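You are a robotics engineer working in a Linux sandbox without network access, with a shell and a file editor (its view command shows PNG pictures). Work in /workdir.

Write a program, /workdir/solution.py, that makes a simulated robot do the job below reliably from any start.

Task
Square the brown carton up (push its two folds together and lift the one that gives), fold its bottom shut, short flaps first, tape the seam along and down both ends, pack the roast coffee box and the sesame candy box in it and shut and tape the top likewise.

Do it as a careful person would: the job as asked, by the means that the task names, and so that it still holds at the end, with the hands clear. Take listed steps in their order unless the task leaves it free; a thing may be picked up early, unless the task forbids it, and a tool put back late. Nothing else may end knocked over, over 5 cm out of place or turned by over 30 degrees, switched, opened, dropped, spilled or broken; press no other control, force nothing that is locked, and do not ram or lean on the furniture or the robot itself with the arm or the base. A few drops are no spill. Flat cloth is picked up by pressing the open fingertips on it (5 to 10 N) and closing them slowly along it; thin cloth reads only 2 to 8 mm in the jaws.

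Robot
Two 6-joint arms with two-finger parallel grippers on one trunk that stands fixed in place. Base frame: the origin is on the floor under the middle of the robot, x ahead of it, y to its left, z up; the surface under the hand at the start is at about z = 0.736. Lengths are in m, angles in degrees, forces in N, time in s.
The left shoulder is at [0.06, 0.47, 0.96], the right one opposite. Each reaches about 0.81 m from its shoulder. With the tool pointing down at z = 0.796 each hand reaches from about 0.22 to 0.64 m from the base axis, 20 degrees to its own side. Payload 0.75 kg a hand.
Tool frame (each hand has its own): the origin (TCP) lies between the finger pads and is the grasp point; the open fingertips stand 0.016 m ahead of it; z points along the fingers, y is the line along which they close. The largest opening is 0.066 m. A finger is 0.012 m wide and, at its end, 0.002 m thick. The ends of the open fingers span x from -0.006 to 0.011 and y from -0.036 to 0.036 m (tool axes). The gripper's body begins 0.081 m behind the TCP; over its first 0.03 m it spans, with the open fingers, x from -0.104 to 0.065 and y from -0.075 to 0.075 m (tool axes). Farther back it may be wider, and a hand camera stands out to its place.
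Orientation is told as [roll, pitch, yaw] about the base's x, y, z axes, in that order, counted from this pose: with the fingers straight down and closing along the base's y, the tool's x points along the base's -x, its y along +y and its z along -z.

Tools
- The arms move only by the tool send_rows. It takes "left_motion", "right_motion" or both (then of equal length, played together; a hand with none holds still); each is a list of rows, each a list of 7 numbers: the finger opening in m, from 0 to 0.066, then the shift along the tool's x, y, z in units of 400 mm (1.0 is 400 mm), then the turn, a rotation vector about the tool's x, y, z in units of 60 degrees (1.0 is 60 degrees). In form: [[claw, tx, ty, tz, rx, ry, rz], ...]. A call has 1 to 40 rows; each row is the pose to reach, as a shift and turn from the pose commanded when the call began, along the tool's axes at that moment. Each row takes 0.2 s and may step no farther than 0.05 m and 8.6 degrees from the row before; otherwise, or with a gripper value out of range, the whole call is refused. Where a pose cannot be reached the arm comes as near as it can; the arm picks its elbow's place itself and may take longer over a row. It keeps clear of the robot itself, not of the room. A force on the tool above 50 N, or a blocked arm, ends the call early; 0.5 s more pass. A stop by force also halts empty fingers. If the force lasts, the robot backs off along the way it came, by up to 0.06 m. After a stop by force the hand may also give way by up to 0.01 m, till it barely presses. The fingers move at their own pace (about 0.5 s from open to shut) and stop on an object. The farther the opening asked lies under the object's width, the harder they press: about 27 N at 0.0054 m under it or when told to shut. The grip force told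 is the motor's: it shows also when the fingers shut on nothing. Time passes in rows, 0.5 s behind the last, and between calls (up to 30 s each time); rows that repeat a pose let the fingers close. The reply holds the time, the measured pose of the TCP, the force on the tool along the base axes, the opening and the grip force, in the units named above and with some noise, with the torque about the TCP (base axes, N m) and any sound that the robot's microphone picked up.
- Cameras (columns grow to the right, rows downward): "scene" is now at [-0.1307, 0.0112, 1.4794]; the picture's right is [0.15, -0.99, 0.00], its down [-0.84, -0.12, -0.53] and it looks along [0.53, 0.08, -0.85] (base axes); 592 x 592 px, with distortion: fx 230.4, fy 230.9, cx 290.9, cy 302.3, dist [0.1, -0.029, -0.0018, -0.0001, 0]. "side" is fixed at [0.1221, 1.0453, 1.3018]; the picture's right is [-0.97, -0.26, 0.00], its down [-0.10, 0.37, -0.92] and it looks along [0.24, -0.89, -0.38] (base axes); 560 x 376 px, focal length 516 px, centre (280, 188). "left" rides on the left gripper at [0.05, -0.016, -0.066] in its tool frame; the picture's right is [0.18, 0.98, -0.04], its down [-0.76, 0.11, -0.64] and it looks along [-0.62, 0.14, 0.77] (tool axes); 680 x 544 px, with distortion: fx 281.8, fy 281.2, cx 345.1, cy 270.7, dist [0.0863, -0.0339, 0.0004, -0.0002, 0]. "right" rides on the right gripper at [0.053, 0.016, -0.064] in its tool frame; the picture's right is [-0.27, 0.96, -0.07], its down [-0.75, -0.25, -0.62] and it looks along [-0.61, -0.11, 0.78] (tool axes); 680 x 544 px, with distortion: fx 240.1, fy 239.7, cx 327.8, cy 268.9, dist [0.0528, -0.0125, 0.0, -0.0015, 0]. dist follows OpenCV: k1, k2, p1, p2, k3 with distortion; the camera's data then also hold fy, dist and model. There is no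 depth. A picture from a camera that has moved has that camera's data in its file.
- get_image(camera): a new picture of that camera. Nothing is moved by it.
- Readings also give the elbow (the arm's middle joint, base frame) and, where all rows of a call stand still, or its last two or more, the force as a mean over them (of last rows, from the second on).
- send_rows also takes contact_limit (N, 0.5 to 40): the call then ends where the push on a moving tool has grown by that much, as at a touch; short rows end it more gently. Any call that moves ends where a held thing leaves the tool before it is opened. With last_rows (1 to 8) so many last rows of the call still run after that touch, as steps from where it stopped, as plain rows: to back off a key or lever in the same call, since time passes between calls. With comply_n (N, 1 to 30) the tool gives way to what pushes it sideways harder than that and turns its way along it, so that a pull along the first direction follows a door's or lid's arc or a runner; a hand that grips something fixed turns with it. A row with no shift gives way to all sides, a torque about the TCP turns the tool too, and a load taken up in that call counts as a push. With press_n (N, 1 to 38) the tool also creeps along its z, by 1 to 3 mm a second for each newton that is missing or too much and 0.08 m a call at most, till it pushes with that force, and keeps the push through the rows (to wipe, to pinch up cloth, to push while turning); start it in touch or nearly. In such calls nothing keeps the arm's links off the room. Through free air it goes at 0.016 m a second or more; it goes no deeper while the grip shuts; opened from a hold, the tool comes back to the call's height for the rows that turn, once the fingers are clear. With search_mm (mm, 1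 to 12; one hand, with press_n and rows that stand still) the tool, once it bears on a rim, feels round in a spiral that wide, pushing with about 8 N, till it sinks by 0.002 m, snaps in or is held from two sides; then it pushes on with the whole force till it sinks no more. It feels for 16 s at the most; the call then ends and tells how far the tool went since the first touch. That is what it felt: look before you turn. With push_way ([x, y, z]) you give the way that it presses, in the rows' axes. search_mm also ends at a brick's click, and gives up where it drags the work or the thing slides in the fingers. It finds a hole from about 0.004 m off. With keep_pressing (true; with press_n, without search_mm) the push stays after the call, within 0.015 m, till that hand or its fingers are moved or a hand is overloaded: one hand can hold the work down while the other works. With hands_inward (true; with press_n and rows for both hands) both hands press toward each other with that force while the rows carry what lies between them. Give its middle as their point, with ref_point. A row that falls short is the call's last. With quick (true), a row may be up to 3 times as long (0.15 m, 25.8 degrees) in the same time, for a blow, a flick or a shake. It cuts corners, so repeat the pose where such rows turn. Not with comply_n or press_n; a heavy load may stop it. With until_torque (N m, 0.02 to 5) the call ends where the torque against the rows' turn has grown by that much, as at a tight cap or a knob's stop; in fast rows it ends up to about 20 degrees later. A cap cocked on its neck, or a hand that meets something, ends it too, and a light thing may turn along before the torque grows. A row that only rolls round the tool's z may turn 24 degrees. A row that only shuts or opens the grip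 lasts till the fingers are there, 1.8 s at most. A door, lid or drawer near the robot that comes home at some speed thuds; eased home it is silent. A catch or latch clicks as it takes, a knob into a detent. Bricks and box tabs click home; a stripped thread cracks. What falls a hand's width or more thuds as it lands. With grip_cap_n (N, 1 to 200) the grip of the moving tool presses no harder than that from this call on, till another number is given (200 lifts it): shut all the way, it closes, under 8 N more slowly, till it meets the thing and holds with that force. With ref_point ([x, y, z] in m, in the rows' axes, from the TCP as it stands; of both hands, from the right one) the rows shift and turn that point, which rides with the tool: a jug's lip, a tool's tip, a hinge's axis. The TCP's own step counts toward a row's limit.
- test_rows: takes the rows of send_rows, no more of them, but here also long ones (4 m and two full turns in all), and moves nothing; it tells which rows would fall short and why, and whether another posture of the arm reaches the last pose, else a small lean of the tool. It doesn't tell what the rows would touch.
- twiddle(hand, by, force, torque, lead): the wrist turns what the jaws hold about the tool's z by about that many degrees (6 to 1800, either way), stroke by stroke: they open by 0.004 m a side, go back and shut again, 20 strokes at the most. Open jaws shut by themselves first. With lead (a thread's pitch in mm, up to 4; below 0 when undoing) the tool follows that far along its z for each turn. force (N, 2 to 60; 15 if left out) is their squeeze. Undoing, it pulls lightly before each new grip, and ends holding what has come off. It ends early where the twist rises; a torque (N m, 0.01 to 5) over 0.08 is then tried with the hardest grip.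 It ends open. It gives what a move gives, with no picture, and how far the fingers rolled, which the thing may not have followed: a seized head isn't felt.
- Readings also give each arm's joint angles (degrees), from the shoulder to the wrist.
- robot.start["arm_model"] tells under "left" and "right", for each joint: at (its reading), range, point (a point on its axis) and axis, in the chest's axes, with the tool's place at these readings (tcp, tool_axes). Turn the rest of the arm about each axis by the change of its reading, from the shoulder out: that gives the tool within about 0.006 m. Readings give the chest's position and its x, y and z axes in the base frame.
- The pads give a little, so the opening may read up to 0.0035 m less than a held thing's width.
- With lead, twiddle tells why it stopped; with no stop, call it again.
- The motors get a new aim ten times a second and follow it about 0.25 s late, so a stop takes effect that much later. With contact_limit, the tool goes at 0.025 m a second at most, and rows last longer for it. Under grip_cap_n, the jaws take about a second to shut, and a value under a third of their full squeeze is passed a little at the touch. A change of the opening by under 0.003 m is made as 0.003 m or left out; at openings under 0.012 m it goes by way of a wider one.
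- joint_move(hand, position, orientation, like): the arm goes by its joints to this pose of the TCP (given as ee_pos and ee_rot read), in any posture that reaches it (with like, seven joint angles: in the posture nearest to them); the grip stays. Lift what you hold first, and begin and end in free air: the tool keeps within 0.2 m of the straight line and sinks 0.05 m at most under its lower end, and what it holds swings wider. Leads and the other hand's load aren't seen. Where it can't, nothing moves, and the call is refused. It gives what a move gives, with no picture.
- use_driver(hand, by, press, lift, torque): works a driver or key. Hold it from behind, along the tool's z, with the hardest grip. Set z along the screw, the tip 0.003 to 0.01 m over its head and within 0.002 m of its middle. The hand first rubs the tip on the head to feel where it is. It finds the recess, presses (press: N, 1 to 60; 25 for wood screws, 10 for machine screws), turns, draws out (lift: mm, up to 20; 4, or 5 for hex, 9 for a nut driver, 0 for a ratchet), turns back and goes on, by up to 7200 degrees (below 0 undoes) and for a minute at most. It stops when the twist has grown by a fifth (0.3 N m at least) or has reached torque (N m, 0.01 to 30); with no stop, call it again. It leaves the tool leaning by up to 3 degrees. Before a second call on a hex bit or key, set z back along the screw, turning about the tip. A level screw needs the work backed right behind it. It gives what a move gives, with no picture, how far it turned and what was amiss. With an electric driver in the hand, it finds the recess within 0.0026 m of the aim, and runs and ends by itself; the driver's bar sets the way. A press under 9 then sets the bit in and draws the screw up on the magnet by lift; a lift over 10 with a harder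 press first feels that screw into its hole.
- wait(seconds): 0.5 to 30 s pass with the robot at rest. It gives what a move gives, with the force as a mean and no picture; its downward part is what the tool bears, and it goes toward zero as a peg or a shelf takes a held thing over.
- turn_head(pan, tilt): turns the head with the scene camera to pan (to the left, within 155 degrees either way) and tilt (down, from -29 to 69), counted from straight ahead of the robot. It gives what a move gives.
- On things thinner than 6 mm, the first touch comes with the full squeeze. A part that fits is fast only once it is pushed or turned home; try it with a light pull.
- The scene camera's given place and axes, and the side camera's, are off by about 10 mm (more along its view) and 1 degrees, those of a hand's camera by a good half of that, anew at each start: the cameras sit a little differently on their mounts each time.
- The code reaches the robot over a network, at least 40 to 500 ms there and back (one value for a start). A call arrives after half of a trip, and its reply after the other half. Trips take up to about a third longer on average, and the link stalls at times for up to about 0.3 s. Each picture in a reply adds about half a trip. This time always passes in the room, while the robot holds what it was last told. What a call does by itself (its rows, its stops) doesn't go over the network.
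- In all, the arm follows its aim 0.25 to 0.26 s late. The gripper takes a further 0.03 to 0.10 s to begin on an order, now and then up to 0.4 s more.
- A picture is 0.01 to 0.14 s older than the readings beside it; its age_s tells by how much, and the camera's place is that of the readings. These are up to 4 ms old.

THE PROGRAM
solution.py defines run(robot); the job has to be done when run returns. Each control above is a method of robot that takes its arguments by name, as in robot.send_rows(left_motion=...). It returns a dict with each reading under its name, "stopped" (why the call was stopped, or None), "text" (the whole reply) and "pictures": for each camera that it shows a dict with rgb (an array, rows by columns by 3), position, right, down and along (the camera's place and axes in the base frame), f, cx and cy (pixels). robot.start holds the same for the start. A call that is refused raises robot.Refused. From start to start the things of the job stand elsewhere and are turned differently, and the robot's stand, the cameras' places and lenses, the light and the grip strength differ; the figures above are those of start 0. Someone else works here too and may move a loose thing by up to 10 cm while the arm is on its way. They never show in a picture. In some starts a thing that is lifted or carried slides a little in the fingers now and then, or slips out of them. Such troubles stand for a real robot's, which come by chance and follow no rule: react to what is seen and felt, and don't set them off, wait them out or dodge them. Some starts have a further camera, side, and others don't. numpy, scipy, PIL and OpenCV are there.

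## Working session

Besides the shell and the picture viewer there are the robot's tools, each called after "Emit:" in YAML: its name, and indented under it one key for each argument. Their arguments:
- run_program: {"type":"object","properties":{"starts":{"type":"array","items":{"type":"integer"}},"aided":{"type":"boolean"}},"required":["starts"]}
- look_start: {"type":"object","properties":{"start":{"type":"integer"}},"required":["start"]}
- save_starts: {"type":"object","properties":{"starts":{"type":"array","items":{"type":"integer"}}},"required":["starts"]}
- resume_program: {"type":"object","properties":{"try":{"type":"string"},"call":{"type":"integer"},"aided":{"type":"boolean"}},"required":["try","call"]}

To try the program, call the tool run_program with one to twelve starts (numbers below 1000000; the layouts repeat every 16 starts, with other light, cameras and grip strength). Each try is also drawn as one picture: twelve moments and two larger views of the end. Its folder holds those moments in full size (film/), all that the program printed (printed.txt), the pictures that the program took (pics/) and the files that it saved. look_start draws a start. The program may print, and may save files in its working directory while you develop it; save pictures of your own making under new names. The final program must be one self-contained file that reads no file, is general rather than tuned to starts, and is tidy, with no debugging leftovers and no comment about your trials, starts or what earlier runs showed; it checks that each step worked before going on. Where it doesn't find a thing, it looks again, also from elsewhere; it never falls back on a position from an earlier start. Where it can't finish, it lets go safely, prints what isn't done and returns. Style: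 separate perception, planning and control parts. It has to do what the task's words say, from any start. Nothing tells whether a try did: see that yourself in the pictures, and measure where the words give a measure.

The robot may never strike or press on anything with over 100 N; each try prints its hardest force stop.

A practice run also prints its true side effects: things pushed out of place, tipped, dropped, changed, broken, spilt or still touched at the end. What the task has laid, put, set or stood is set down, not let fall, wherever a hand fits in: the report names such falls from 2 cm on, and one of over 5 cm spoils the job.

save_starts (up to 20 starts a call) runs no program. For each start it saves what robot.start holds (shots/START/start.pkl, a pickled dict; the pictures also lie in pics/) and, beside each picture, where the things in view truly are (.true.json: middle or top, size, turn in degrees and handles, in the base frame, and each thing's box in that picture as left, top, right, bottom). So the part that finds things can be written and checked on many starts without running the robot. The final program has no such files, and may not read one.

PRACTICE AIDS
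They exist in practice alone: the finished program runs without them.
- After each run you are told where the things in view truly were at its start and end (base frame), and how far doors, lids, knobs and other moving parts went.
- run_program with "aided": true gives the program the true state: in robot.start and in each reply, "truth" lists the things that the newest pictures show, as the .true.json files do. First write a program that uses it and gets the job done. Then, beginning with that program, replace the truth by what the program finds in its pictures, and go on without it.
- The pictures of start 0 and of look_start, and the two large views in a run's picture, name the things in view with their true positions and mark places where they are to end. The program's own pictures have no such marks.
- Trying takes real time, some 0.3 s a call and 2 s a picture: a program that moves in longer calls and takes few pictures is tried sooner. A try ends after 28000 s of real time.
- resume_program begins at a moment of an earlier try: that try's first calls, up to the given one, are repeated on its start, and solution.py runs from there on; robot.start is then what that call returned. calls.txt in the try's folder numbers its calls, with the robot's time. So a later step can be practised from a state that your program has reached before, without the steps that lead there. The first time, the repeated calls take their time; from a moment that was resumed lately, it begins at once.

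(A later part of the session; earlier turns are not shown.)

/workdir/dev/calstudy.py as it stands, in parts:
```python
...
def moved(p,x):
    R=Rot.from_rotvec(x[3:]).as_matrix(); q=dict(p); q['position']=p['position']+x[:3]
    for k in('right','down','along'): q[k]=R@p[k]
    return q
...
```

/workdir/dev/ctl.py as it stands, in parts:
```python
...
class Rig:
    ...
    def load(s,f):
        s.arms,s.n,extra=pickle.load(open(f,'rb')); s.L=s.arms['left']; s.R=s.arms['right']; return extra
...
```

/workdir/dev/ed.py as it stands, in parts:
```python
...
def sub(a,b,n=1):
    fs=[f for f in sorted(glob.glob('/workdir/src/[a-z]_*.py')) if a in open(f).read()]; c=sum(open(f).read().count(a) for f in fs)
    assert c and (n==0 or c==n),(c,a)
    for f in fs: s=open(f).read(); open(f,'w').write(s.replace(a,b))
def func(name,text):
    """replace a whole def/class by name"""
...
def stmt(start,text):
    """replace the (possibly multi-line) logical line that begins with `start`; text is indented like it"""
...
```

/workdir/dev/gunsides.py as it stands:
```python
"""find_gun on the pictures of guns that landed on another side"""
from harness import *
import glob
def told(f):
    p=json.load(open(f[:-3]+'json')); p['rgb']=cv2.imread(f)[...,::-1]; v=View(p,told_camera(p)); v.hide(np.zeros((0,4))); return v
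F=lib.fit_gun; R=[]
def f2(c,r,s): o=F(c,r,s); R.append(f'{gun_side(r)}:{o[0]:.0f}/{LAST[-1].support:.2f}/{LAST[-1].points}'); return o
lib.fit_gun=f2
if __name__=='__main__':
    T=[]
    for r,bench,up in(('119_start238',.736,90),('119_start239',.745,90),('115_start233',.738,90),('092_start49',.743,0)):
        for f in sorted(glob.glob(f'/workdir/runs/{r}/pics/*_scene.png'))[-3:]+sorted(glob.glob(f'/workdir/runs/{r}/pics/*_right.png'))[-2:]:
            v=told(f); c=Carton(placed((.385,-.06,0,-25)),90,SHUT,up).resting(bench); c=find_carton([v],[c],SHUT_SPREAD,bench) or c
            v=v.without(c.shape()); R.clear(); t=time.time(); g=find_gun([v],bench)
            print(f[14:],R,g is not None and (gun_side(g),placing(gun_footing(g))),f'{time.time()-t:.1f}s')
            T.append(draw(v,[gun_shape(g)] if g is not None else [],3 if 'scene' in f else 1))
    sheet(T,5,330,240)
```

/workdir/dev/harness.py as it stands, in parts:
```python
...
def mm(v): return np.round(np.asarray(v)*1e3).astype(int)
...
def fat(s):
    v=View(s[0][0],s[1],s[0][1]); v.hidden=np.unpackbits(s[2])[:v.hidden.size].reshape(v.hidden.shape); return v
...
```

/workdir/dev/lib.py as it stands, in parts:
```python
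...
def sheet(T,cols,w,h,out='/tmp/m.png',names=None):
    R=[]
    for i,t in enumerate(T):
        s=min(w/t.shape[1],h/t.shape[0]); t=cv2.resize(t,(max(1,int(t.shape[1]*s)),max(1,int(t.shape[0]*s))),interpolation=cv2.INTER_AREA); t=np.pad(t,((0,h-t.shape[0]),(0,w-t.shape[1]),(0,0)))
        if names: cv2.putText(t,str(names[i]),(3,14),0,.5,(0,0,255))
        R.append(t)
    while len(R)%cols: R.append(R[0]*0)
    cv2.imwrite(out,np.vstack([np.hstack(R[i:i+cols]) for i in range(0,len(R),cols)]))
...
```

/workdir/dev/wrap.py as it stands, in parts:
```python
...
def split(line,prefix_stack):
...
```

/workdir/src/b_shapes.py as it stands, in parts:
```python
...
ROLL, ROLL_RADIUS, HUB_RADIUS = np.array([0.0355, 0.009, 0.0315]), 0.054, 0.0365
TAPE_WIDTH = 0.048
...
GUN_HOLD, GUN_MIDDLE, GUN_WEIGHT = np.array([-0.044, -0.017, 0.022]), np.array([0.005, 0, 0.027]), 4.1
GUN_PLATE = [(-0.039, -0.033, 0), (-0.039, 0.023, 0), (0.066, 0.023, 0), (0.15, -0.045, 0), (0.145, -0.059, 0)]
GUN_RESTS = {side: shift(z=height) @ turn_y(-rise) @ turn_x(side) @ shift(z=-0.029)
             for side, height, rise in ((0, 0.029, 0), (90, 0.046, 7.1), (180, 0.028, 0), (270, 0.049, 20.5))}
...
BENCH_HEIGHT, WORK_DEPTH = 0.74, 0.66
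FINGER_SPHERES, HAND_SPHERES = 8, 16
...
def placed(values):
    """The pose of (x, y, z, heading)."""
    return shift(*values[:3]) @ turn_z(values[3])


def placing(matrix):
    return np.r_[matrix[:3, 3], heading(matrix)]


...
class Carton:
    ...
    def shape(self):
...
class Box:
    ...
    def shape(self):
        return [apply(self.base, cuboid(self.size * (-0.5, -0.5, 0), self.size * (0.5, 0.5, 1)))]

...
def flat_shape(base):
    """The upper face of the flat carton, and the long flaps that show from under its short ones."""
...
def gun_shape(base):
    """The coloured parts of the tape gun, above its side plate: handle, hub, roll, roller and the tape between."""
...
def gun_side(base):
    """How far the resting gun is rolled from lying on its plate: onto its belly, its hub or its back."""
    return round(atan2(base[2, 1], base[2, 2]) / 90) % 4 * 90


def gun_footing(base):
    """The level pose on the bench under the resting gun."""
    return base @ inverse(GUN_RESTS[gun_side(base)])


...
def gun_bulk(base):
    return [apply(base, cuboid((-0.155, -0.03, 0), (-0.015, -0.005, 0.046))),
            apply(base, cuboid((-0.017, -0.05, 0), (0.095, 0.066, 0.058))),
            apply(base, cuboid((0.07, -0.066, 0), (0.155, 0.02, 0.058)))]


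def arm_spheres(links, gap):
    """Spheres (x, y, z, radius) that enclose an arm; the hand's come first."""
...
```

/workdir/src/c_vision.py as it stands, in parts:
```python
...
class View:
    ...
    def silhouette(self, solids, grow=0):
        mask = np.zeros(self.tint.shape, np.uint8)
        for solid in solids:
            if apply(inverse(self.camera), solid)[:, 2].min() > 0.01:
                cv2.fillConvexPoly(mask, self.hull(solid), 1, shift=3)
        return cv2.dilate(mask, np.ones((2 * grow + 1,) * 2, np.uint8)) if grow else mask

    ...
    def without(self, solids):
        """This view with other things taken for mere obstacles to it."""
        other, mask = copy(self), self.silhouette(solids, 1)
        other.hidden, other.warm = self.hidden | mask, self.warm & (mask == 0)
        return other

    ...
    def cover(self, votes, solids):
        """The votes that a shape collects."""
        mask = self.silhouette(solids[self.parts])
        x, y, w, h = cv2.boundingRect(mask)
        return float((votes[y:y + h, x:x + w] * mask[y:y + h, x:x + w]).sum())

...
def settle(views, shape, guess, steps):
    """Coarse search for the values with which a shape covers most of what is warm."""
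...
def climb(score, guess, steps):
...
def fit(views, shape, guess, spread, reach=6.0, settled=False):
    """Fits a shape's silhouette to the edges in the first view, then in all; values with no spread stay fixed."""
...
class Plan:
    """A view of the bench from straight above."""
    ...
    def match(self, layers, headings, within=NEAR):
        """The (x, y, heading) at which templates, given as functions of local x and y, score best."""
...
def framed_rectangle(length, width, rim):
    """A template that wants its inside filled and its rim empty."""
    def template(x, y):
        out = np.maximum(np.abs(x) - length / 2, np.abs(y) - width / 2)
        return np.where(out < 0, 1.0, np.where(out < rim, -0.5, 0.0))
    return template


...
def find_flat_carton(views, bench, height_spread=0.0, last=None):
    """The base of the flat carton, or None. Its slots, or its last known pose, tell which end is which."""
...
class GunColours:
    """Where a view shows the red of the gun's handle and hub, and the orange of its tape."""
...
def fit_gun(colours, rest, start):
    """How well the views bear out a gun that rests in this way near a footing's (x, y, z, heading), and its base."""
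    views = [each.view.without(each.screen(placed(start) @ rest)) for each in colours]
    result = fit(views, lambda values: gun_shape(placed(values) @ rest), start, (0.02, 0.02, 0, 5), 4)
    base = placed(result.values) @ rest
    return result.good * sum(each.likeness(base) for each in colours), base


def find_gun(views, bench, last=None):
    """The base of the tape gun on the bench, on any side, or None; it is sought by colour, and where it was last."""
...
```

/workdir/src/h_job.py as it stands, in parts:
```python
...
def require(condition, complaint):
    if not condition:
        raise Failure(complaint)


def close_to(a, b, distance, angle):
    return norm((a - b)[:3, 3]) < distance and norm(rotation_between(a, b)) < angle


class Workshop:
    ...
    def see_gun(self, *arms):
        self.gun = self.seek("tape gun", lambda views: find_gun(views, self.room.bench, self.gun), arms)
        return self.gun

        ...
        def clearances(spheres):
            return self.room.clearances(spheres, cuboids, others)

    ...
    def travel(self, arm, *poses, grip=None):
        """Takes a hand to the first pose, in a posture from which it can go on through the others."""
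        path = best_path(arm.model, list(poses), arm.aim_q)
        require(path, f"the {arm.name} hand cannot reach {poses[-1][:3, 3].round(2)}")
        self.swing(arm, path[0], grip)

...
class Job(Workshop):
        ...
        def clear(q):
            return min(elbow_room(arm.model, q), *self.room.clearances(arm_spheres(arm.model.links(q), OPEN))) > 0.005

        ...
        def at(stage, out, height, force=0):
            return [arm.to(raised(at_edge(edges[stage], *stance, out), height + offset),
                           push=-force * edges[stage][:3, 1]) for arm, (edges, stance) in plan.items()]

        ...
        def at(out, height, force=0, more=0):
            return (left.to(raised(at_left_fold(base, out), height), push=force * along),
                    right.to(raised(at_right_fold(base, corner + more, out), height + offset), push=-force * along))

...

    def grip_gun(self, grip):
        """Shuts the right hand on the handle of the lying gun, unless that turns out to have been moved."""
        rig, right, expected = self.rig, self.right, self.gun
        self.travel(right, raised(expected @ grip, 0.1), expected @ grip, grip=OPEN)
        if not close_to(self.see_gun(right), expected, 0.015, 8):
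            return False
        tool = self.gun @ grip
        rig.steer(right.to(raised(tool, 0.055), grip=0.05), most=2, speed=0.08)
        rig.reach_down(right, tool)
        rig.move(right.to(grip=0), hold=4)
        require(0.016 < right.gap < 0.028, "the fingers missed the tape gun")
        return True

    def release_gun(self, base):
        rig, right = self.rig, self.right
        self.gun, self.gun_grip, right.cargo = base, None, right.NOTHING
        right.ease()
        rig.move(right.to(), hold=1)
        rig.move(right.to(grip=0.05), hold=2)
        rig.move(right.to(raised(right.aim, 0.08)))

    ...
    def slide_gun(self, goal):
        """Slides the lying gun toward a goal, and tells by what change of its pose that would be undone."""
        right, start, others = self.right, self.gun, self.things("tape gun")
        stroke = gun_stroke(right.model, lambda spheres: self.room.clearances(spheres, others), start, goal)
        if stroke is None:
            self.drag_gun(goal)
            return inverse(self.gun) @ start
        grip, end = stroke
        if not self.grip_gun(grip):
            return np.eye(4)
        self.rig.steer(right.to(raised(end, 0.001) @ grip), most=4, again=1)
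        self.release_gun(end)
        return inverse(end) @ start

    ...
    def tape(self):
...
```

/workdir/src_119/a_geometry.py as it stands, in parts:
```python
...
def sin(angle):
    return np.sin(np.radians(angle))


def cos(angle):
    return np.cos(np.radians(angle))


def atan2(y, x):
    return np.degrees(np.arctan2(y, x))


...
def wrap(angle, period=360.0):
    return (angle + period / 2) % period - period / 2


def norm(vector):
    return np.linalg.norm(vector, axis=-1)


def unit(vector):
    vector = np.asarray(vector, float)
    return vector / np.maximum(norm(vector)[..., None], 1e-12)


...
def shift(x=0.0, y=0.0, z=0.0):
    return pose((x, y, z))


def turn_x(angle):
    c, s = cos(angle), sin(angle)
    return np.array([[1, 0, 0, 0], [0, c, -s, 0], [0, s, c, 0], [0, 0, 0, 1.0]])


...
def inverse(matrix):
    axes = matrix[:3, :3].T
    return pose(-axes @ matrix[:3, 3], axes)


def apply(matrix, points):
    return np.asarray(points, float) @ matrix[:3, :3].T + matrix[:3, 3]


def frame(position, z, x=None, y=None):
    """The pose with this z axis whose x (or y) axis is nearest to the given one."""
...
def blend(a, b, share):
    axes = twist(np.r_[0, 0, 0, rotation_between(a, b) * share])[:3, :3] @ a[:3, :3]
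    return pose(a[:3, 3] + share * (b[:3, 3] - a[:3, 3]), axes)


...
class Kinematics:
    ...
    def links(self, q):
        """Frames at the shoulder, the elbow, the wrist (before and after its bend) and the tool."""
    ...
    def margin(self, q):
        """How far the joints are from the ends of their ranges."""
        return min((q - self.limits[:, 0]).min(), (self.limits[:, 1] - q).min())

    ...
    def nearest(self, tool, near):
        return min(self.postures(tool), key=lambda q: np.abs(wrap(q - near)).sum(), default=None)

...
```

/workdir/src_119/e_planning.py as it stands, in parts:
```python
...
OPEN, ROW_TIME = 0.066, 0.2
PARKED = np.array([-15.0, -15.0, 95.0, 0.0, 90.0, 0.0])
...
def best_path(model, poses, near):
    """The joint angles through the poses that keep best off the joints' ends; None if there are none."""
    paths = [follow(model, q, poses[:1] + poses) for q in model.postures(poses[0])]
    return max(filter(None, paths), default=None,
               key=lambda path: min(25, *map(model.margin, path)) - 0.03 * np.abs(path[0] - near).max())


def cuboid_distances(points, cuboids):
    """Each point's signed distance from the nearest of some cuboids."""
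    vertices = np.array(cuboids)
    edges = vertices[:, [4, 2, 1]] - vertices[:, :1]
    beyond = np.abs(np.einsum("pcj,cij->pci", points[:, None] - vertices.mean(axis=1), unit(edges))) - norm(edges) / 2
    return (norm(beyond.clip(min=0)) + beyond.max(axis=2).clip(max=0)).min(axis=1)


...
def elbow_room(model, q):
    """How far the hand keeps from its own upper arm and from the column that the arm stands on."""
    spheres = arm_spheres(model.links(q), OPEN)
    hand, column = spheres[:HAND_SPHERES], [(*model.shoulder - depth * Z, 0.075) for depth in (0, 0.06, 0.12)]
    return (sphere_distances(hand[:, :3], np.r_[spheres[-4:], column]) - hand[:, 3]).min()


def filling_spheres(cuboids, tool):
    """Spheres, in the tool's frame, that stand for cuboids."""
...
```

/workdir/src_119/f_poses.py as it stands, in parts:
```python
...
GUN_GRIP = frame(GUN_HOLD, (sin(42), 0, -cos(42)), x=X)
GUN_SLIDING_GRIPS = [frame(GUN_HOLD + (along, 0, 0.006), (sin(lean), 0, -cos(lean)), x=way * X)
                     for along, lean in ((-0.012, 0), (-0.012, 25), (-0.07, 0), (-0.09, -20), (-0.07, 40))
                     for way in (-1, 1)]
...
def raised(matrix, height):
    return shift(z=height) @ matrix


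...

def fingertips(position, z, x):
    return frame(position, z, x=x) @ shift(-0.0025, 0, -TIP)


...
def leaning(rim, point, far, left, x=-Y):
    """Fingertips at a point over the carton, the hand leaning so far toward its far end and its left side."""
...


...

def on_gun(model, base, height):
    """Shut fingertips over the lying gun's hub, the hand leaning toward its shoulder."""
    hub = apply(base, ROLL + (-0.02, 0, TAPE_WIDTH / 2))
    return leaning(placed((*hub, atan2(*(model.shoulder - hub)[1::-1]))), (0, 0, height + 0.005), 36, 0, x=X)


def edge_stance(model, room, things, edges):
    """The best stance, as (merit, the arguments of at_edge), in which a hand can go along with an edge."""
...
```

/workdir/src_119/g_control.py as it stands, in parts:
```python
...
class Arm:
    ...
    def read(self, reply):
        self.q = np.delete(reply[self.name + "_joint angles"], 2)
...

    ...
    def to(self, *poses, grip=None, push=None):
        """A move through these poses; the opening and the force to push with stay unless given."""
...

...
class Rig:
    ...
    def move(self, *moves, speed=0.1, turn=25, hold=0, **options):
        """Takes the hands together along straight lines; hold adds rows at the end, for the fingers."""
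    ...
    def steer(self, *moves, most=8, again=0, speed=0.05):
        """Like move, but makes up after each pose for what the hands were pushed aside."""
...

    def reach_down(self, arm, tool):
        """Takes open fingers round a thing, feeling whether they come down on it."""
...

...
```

```bash
cd /workdir/dev; python3 - <<'E'
from ed import *
func('settle','''def settle(views, shape, guess, steps, wanted=lambda view: view.warm):
    """Coarse search for the values with which a shape covers most of the wanted colour."""
    def score(values):
        solids = shape(values)
        return sum(view.cover(its_votes, solids) for view, its_votes in zip(views, votes))

    votes = [view.votes(wanted(view)) for view in views]
    return climb(score, guess, steps)
''')
E
cat > _a.py <<'E'
from gunsides import *
T=[]
for r,bench,up in(('119_start238',.736,90),('119_start239',.745,90),('115_start233',.738,90),('092_start49',.743,0)):
    for f in sorted(glob.glob(f'/workdir/runs/{r}/pics/*_scene.png'))[-3:-2]+sorted(glob.glob(f'/workdir/runs/{r}/pics/*_right.png'))[-2:]:
        v=told(f); c=GunColours(v); im=(v.rgb[...,::-1]*130).clip(0,255).astype(np.uint8); im[c.red>0]=(255,0,255); im[c.orange>0]=(0,255,0); im[(c.red==0)&(c.orange==0)]=(90,0,0)
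        T.append(im[170:370,220:520] if 'scene' in f else im)
sheet(T,6,300,230)
E
python3 _a.py
```

```text
(no output)
```

View /tmp/m.png

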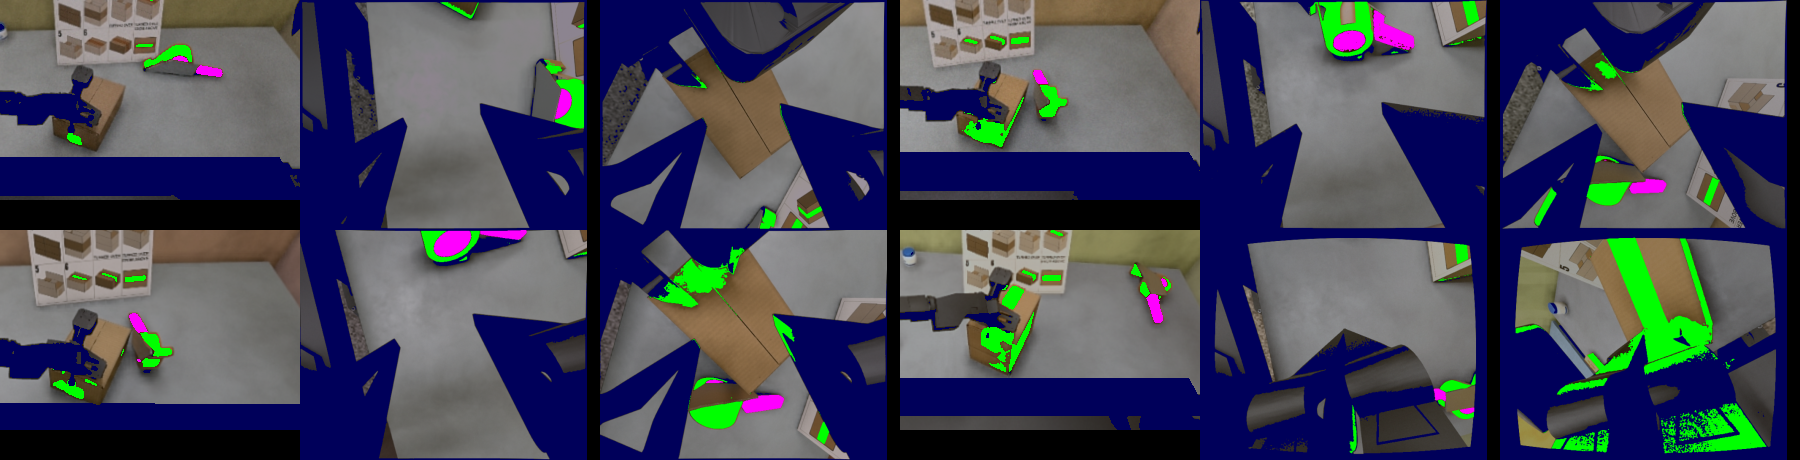

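```bash
cd /workdir/dev; python3 - <<'E'
from ed import *
func('GunColours','''class GunColours:
    """Where a view shows the red of the gun's handle and hub, and the orange of its tape."""

    def __init__(self, view):
        red = view.warm & (view.warmth > 0.6) & (view.hue > 0.7)
        pale = view.warm & ~red & (view.warmth < 1.0)
        self.view, self.red, self.orange = view, view.votes(red), view.votes(view.warm & ~red) * ~pale

    def screen(self, base):
        """The gun's plate, if it is on the camera's side of the coloured parts."""
        return [apply(base, GUN_PLATE)] * int((inverse(base) @ self.view.camera)[2, 3] < 0)

    def votes(self, base):
        """The votes that the red and the orange parts collect, as far as they show."""
        (handle, hub, *tape), plate = gun_shape(base), self.screen(base)
        red, orange = map(self.view.silhouette, ([handle, hub - len(plate) * TAPE_WIDTH * base[:3, 2]], tape))
        screened = self.view.silhouette(plate)
        return np.r_[self.red[red > screened], self.orange[orange > red | screened]]

    def footings(self, bench):
        """Where the gun may rest, roughly: it is a red bar with a coloured disc at one end."""
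        def roll(x, y):
            return np.hypot(x - ROLL[0], y - ROLL[1]) < ROLL_RADIUS

        def reds(x, y):
            return roll(x, y) + 5 * framed_rectangle(0.12, 0.026, 0)(x + 0.094, y + 0.0175)

        layers = [(self.red > 0, reds), (self.orange > 0, roll)]
        x, y, angle = Plan(self.view, bench + 0.04).match(layers, range(-180, 180, 8), True)
        return [placed((x, y, bench, angle + turn)) @ shift(along, across)
                for turn, along, across in product((0, -20, 20), (0, -0.03, 0.03), (0, -0.02, -0.04, 0.02))]
''')
func('fit_gun','''def fit_gun(colours, rest, start):
    """How well the views bear out a gun that rests in this way near a footing's (x, y, z, heading), and its base."""
    views = [each.view.without(each.screen(placed(start) @ rest)) for each in colours]
    result = fit(views, lambda values: gun_shape(placed(values) @ rest), start, (0.02, 0.02, 0, 5), 4)
    base = placed(result.values) @ rest
    votes = np.concatenate([each.votes(base) for each in colours])
    return result.good * (votes.sum() - 0.3 * np.abs(votes).sum()), base
''')
func('find_gun','''def find_gun(views, bench, last=None):
    """The base of the tape gun on the bench, on any side, or None; it is sought by colour, and where it was last."""
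    def likeness(values):
        return colours[0].votes(placed(values) @ rest).sum()

    colours = [GunColours(view) for view in views]
    starts = [placing(footing) for footing in colours[0].footings(bench)]
    fits = [] if last is None else [fit_gun(colours, GUN_RESTS[gun_side(last)], placing(gun_footing(last)))]
    for rest in GUN_RESTS.values():
        fits.append(fit_gun(colours, rest, climb(likeness, max(starts, key=likeness), (0.015, 0.015, 0, 8))))
    merit, base = max(fits, key=lambda pair: pair[0])
    return base if merit > 0 else None
''')
E
python3 gunsides.py
```

```text
119_start238/pics/797_scene.png ['0:-0/0.24/20', '90:393/0.94/63', '180:-0/0.34/24', '270:-0/0.33/35'] (90, array([ 0.667, -0.47 ,  0.736, 80.684])) 0.7s
119_start238/pics/800_scene.png ['0:-0/0.24/20', '90:392/0.92/61', '180:-0/0.35/26', '270:-0/0.31/32'] (90, array([ 0.667, -0.469,  0.736, 80.932])) 0.8s
119_start238/pics/804_scene.png ['0:-0/0.37/21', '90:391/0.93/62', '180:-0/0.46/30', '270:-0/0.39/36'] (90, array([ 0.667, -0.47 ,  0.736, 80.729])) 0.8s
119_start238/pics/801_right.png ['0:-0/0.12/5', '90:-0/0.00/0', '180:-0/0.16/7', '270:-0/0.18/6'] False 0.8s
119_start238/pics/805_right.png ['0:0/0.00/0', '90:-0/0.11/6', '180:-0/0.06/4', '270:-0/0.03/1'] False 0.8s
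119_start239/pics/681_scene.png ['0:-0/0.31/31', '90:-0/0.40/39', '180:-0/0.38/8', '270:239/0.88/58'] (270, array([  0.456,  -0.239,   0.745, 179.863])) 0.8s
119_start239/pics/684_scene.png ['0:-0/0.35/35', '90:-0/0.41/41', '180:-0/0.17/7', '270:246/0.89/58'] (270, array([  0.456,  -0.239,   0.745, 179.832])) 0.8s
119_start239/pics/688_scene.png ['0:-0/0.34/29', '90:-0/0.43/32', '180:-0/0.28/8', '270:268/0.89/54'] (270, array([  0.456,  -0.239,   0.745, 179.825])) 0.8s
119_start239/pics/685_right.png ['0:0/0.22/18', '90:-0/0.16/11', '180:0/0.25/19', '270:7996/0.65/48'] (270, array([  0.447,  -0.24 ,   0.745, 179.102])) 0.9s
119_start239/pics/689_right.png ['0:-0/0.16/10', '90:-0/0.50/37', '180:-0/0.11/7', '270:4722/0.58/35'] (270, array([  0.449,  -0.244,   0.745, 176.682])) 0.8s
115_start233/pics/723_scene.png ['0:-0/0.12/8', '90:-0/0.36/39', '180:-0/0.25/6', '270:268/1.00/72'] (270, array([   0.445,   -0.216,    0.738, -175.701])) 0.9s
115_start233/pics/726_scene.png ['0:-0/0.10/7', '90:-0/0.36/38', '180:-0/0.26/6', '270:269/0.99/71'] (270, array([   0.445,   -0.216,    0.738, -175.636])) 0.8s
115_start233/pics/730_scene.png ['0:-0/0.19/14', '90:-0/0.40/29', '180:-0/0.27/11', '270:223/0.97/56'] (270, array([   0.445,   -0.217,    0.738, -176.31 ])) 0.8s
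115_start233/pics/727_right.png ['0:0/0.07/3', '90:0/0.33/7', '180:-0/0.03/1', '270:5704/0.61/19'] (270, array([   0.435,   -0.218,    0.738, -174.936])) 0.8s
115_start233/pics/731_right.png ['0:-0/0.16/15', '90:-0/0.33/26', '180:-0/0.14/8', '270:0/0.27/20'] False 0.8s
092_start49/pics/480_scene.png ['0:-0/0.49/42', '90:-0/0.42/27', '180:294/0.92/66', '270:-0/0.39/38'] (180, array([  0.644,  -0.707,   0.743, -10.211])) 0.8s
092_start49/pics/483_scene.png ['0:-316/0.57/31', '90:-0/0.24/15', '180:92/0.74/39', '270:-0/0.31/28'] (180, array([ 0.644, -0.707,  0.743, -9.569])) 0.7s
092_start49/pics/487_scene.png ['0:-0/0.15/13', '90:-0/0.15/12', '180:-0/0.17/8', '270:-0/0.08/5'] False 0.7s
092_start49/pics/484_right.png ['0:-0/0.32/19', '90:-0/0.10/3', '180:0/0.46/22', '270:-0/0.22/8'] False 0.8s
092_start49/pics/488_right.png ['0:0/0.00/0', '90:0/0.10/8', '180:0/0.24/22', '270:0/0.08/9'] False 0.8s
```

View /tmp/m.png

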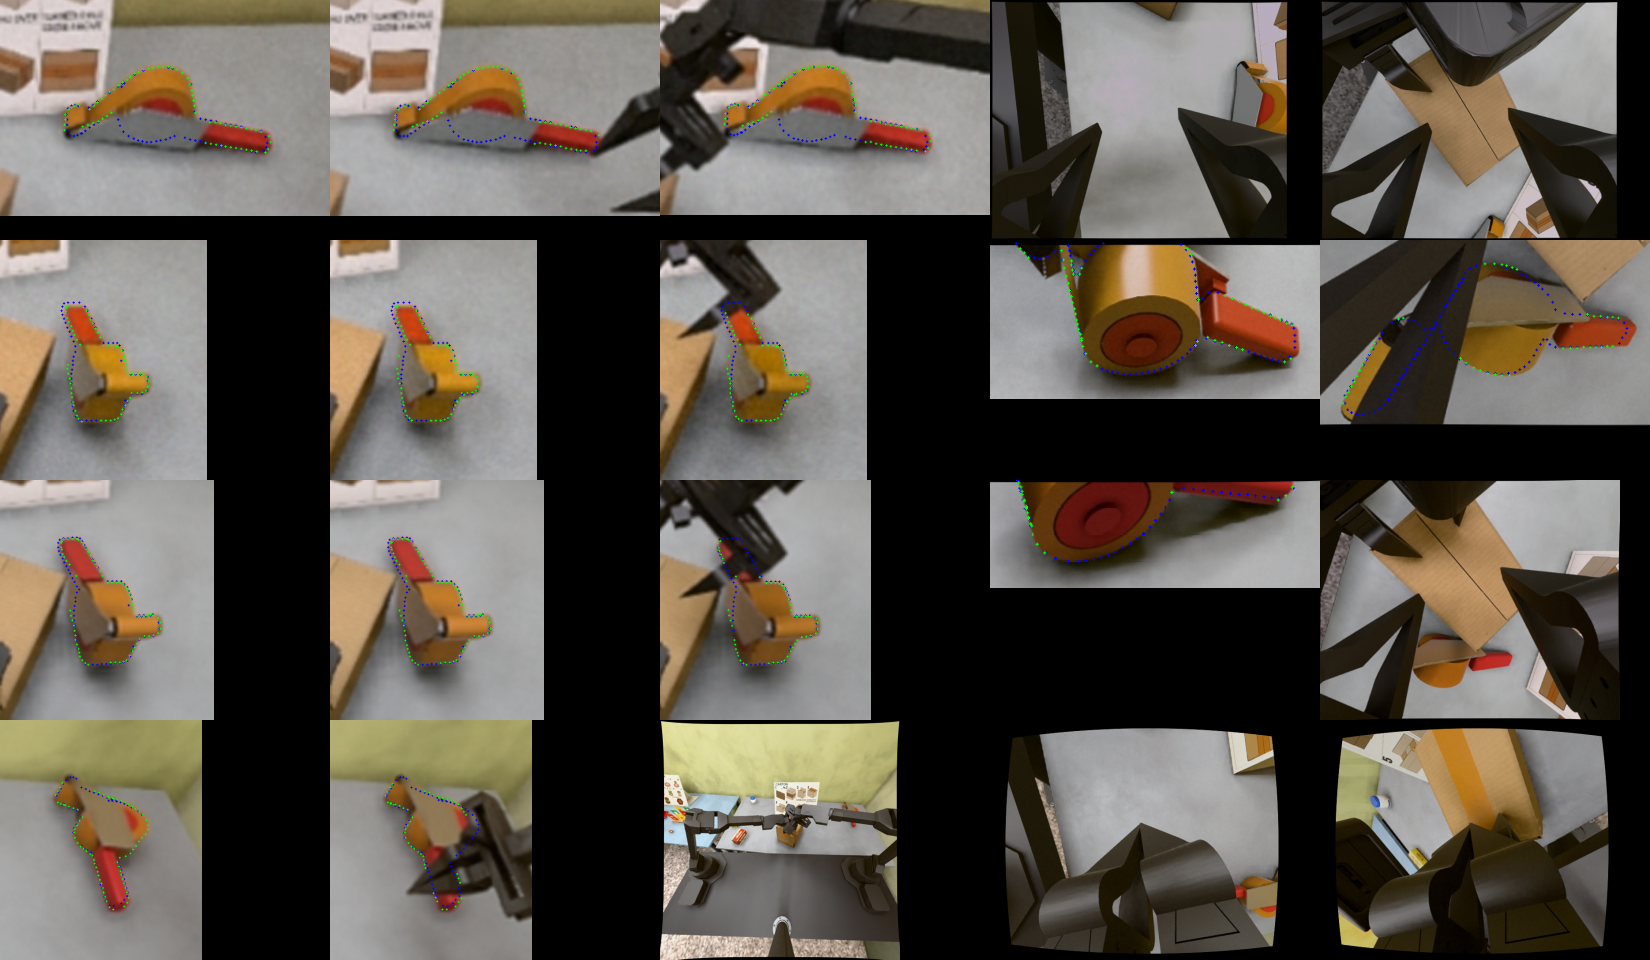

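```bash
cd /workdir/dev; cat > gunreg.py <<'E'
"""new find_gun against the one in src_119: python3 gunreg.py views|survey"""
from gunsides import *
OLD={}
for f in sorted(glob.glob('/workdir/src_119/[a-c]_*.py')): exec(open(f).read(),OLD)
def cmp(tag,views,bench,last,t=None):
    R.clear(); a,b=OLD['find_gun'](views,bench,last),find_gun(views,bench,last)
    if a is None or b is None:
        if a is not b: print(tag,'old',a is not None and placing(a),'new',b is not None and (gun_side(b),placing(b)),R)
        return
    d=norm(apply(a,GUN_HOLD)-apply(b,GUN_HOLD)); D.append(d)
    if d>.003 or gun_side(b): print(tag,gun_side(b),mm(d),R,t is not None and [mm(apply(x,(-.094,-.017,.029))-t) for x in(a,b)])
D=[]
if sys.argv[1]=='views':
    for r in sorted(glob.glob('/workdir/runs/*')):
        if int(r.split('/')[-1][:3])<88: continue
        last=None
        for f in sorted(glob.glob(r+'/v[0-9][0-9][0-9]_gun.pkl')):
            try: d=pickle.load(open(f,'rb'))
            except Exception as e: continue
            t=d['truth'].get('red tape gun'); t=apply(d['A'],t['handles'][0]) if t and d['A'] is not None else None
            cmp(f[14:],[fat(v).without(d['things']) for v in d['views']],d['bench'],last,t); last=d['result']
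else:
    for r in sorted(glob.glob('/workdir/runs/*')):
        if int(r.split('/')[-1][:3]) not in(88,92,94,102,110,111,112,114,119): continue
        f=[f for f in sorted(glob.glob(r+'/pics/*_scene.png')) if abs(json.load(open(f[:-3]+'json'))['along'][1])<.03 and not f.endswith('000_scene.png')][0]
        v=told(f); flat=find_flat_carton([v],BENCH_HEIGHT,.015)
        if flat is not None: cmp(f[14:],[v.without(flat_shape(flat))],flat[2,3],None)
print(len(D),mm(np.percentile(D,(50,90,99))))
E
(timeout 570 python3 gunreg.py survey > /tmp/s.txt 2>&1 &) ; timeout 570 python3 -u gunreg.py views 2>&1 | cut -c1-200; cut -c1-220 /tmp/s.txt
```

```text
110_start76/v236_gun.pkl 0 6 ['0:604/0.92/97', '0:590/0.92/97', '90:-0/0.41/31', '180:-0/0.48/40', '270:-0/0.25/31'] [array([-3,  2,  3]), array([ 0, -1,  0])]
110_start91/v194_gun.pkl 0 4 ['0:525/0.89/85', '0:504/0.89/85', '90:-0/0.45/29', '180:-0/0.48/38', '270:-0/0.29/35'] [array([1, 5, 3]), array([3, 3, 0])]
110_start92/v236_gun.pkl 0 4 ['0:757/0.93/96', '0:753/0.92/94', '90:-74/0.53/39', '180:-0/0.48/40', '270:-0/0.28/34'] [array([-1,  1,  3]), array([ 1, -2,  0])]
115_start231/v214_gun.pkl 0 5 ['0:465/0.92/86', '0:452/0.91/85', '90:-0/0.45/37', '180:-0/0.48/32', '270:-0/0.31/35'] [array([-3,  2,  3]), array([ 0, -1,  0])]
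115_start233/v675_gun.pkl old False new (270, array([   0.453,   -0.205,    0.783, -175.922])) ['0:-0/0.00/0', '0:-0/0.12/18', '90:-0/0.12/19', '180:-0/0.17/17', '270:5983/0.95/101']
115_start233/v692_gun.pkl old False new (270, array([   0.453,   -0.205,    0.783, -175.91 ])) ['0:-0/0.14/22', '90:-0/0.11/18', '180:-0/0.16/16', '270:6145/0.95/97']
347 [0 0 3]
100 [0 0 0]
```

```bash
cd /workdir/dev; python3 - <<'E'
from ed import *
func('find_gun','''def find_gun(views, bench, last=None):
    """The base of the tape gun on the bench, on any side, or None; it is sought by colour, and where it was last."""
    def likeness(values):
        return colours[0].votes(placed(values) @ rest).sum()

    colours, fits = [GunColours(view) for view in views], []
    starts = [placing(footing) for footing in colours[0].footings(bench)]
    for rest in GUN_RESTS.values():
        fits.append(fit_gun(colours, rest, climb(likeness, max(starts, key=likeness), (0.015, 0.015, 0, 8))))
    if last is not None:
        x, y, _, angle = placing(gun_footing(last))
        fits.append(fit_gun(colours, GUN_RESTS[gun_side(last)], (x, y, bench, angle)))
    merit, base = max(fits, key=lambda pair: pair[0])
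    return base if merit > 0 else None
''')
stmt('GUN_SLIDING_GRIPS =','''GUN_SLIDING_GRIPS = [(-0.056, 0), (-0.056, 25), (-0.114, 0), (-0.134, -20), (-0.114, 40), (-0.134, -40), (-0.134, 55)]''')
func('gun_stroke','''def gun_slides(start, goal):
    """The poses of the resting gun on its way to a footing, and then those of ever smaller parts of that way."""
    here, rest = placing(gun_footing(start)), GUN_RESTS[gun_side(start)]
    x, y, _, turn = placing(goal) - here
    for shifted, turned in ((1, 1), (1, 0.5), (0.6, 0.6), (1, 0), (0.3, 0.3), (0.5, 0), (0, 0.3)):
        step = np.array([shifted * x, shifted * y, 0, turned * wrap(turn)])
        if shifted == turned or norm(step[:2]) > 0.03 or abs(step[3]) > 12:
            yield [placed(here + share * step) @ rest for share in np.linspace(0, 1, 2 + int(abs(step[3]) / 25))]


def gun_tipping(start):
    """The gun's poses as it is rolled past its balance: from its hub onto its back, or from an edge onto its plate."""
    def lowest(base):
        return np.vstack([*gun_shape(base), apply(base, GUN_PLATE)])[:, 2].min()

    side, most = (270, 0.85) if gun_side(start) == 180 else (0, 0.6)
    way = [blend(start, gun_footing(start) @ GUN_RESTS[side], share) for share in np.linspace(0, most, 5)]
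    return [raised(base, lowest(start) - lowest(base)) for base in way]


class GunStrokes:
    """How a hand moves the gun on the bench by its handle. A stroke is a grip and the gun's poses."""

    def __init__(self, model, room, things):
        self.model, self.room, self.things = model, room, things

    def gap(self, *bases):
        """How far the gun keeps from all but the bench."""
        spheres = np.vstack([filling_spheres(gun_bulk(base), np.eye(4)) for base in bases])
        spheres[:, 2] = self.room.bench + 0.08
        return self.room.clearances(spheres, self.things).min()

    def stroke(self, way):
        def is_free(q):
            return (model.margin(q) > 4 and q[2] > 22 and elbow_room(model, q) > 0
                    and self.room.clearances(behind_fingers(q), self.things).min() > 0)

        def behind_fingers(q):
            return arm_spheres(model.links(q), OPEN)[FINGER_SPHERES:]

        model, side = self.model, gun_side(way[0])
        for (along, lean), facing in product(GUN_SLIDING_GRIPS, (-1, 1)):
            handle = shift(min(along, -0.066 * bool(side)), GUN_HOLD[1], 0.028) @ turn_x(-side)
            grip = handle @ frame(0.009 * abs(sin(side)) * Z, (sin(lean), 0, -cos(lean)), x=facing * X)
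            tools = [base @ grip for base in way]
            path = best_path(model, [raised(tools[0], 0.1), *tools, drawn_off(tools[-1], 0.08)], PARKED)
            if path and all(map(is_free, path)):
                hand = behind_fingers(model.nearest(tools[0], path[0]))
                if (cuboid_distances(hand[:, :3], gun_bulk(way[0])) - hand[:, 3]).min() > -0.005:
                    return grip, way
        return None

    def tipping(self, base):
        way = gun_tipping(base)
        safe = self.gap(*way) > 0.03 and Plan.at(self.room.inside, base[:3, 3])[0] > 0.11
        return self.stroke(way) if safe else None

    def toward(self, start, goal):
        """The next stroke for the gun to lie on its plate at the goal, or None; it is tipped where there is room."""
        side = gun_side(start)
        if side:
            stroke = self.tipping(start)
            if stroke:
                return stroke
            places = product((0.42, 0.48), (-0.4, -0.47, -0.54), [self.room.bench], range(-90, 91, 30))
            places = sorted(map(placed, places), key=lambda place: norm((place - goal)[:2, [0, 3]] * (0.15, 1)).sum())
            goal = next((place for place in places if self.tipping(place @ GUN_RESTS[side])), goal)
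        least = min(0, self.gap(start, goal)) - 0.005
        ways = (way for way in gun_slides(start, goal) if self.gap(*way) > least)
        return next(filter(None, map(self.stroke, ways)), None)
''')
func('on_gun','''def on_gun(model, base, height):
    """Shut fingertips over the top of the resting gun's roll, the hand leaning toward its shoulder."""
    top = apply(base, ROLL) + ROLL_RADIUS * Z
    if gun_side(base) % 180 == 0:
        top = apply(base, ROLL - (0.02, 0.002, 0.0035)) + 0.028 * Z
    return leaning(placed((*top, atan2(*(model.shoulder - top)[1::-1]))), (0, 0, height + 0.005), 36, 0, x=X)
''')
sub('''def fingertips(''','''def drawn_off(tool, distance):
    """The tool, moved as steeply upward as what lies between its open fingers lets it."""
    return shift(*distance * unit(Z - tool[2, 1] * tool[:3, 1])) @ tool


def fingertips(''')
sub('''        rig.move(right.to(grip=0.05), hold=2)
        rig.move(right.to(raised(right.aim, 0.08)))''','''        rig.move(right.to(grip=np.clip(right.gap + 0.025, 0.05, OPEN)), hold=2)
        rig.move(right.to(drawn_off(right.aim, 0.08)))''')
func('grip_gun','''    def grip_gun(self, grip):
        """Shuts the right hand on the handle of the resting gun, unless that turns out to have been moved."""
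        rig, right, expected = self.rig, self.right, self.gun
        self.travel(right, raised(expected @ grip, 0.1), expected @ grip, grip=OPEN)
        if not close_to(self.see_gun(right), expected, 0.015, 8):
            return False
        tool, width = self.gun @ grip, np.ptp(gun_shape(inverse(grip))[0][:, 1])
        rig.steer(right.to(raised(tool, 0.055), grip=width + 0.028), most=2, speed=0.08)
        rig.reach_down(right, tool)
        rig.move(right.to(grip=0), hold=4)
        require(abs(right.gap - width) < 0.006, "the fingers missed the tape gun")
        return True
''')
E
grep -n "def grip_gun" -A3 ../src/h_job.py; grep -n "def facing\|facing" ../src/*.py
```

```text
596:    def grip_gun(self, grip):
597-        """Shuts the right hand on the handle of the resting gun, unless that turns out to have been moved."""
598-        rig, right, expected = self.rig, self.right, self.gun
599-        self.travel(right, raised(expected @ grip, 0.1), expected @ grip, grip=OPEN)
../src/e_planning.py:156:def facing(model, eye, target, up):
../src/e_planning.py:169:        found += [q for q in model.postures(facing(model, eye, target, up))
../src/f_poses.py:232:        for (along, lean), facing in product(GUN_SLIDING_GRIPS, (-1, 1)):
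../src/f_poses.py:234:            grip = handle @ frame(0.009 * abs(sin(side)) * Z, (sin(lean), 0, -cos(lean)), x=facing * X)
../src/h_job.py:142:        """Takes a hand's camera, facing the target, to one after the other of the points that it can get to."""
../src/h_job.py:144:            tool = facing(arm.model, eye, target, up)
```

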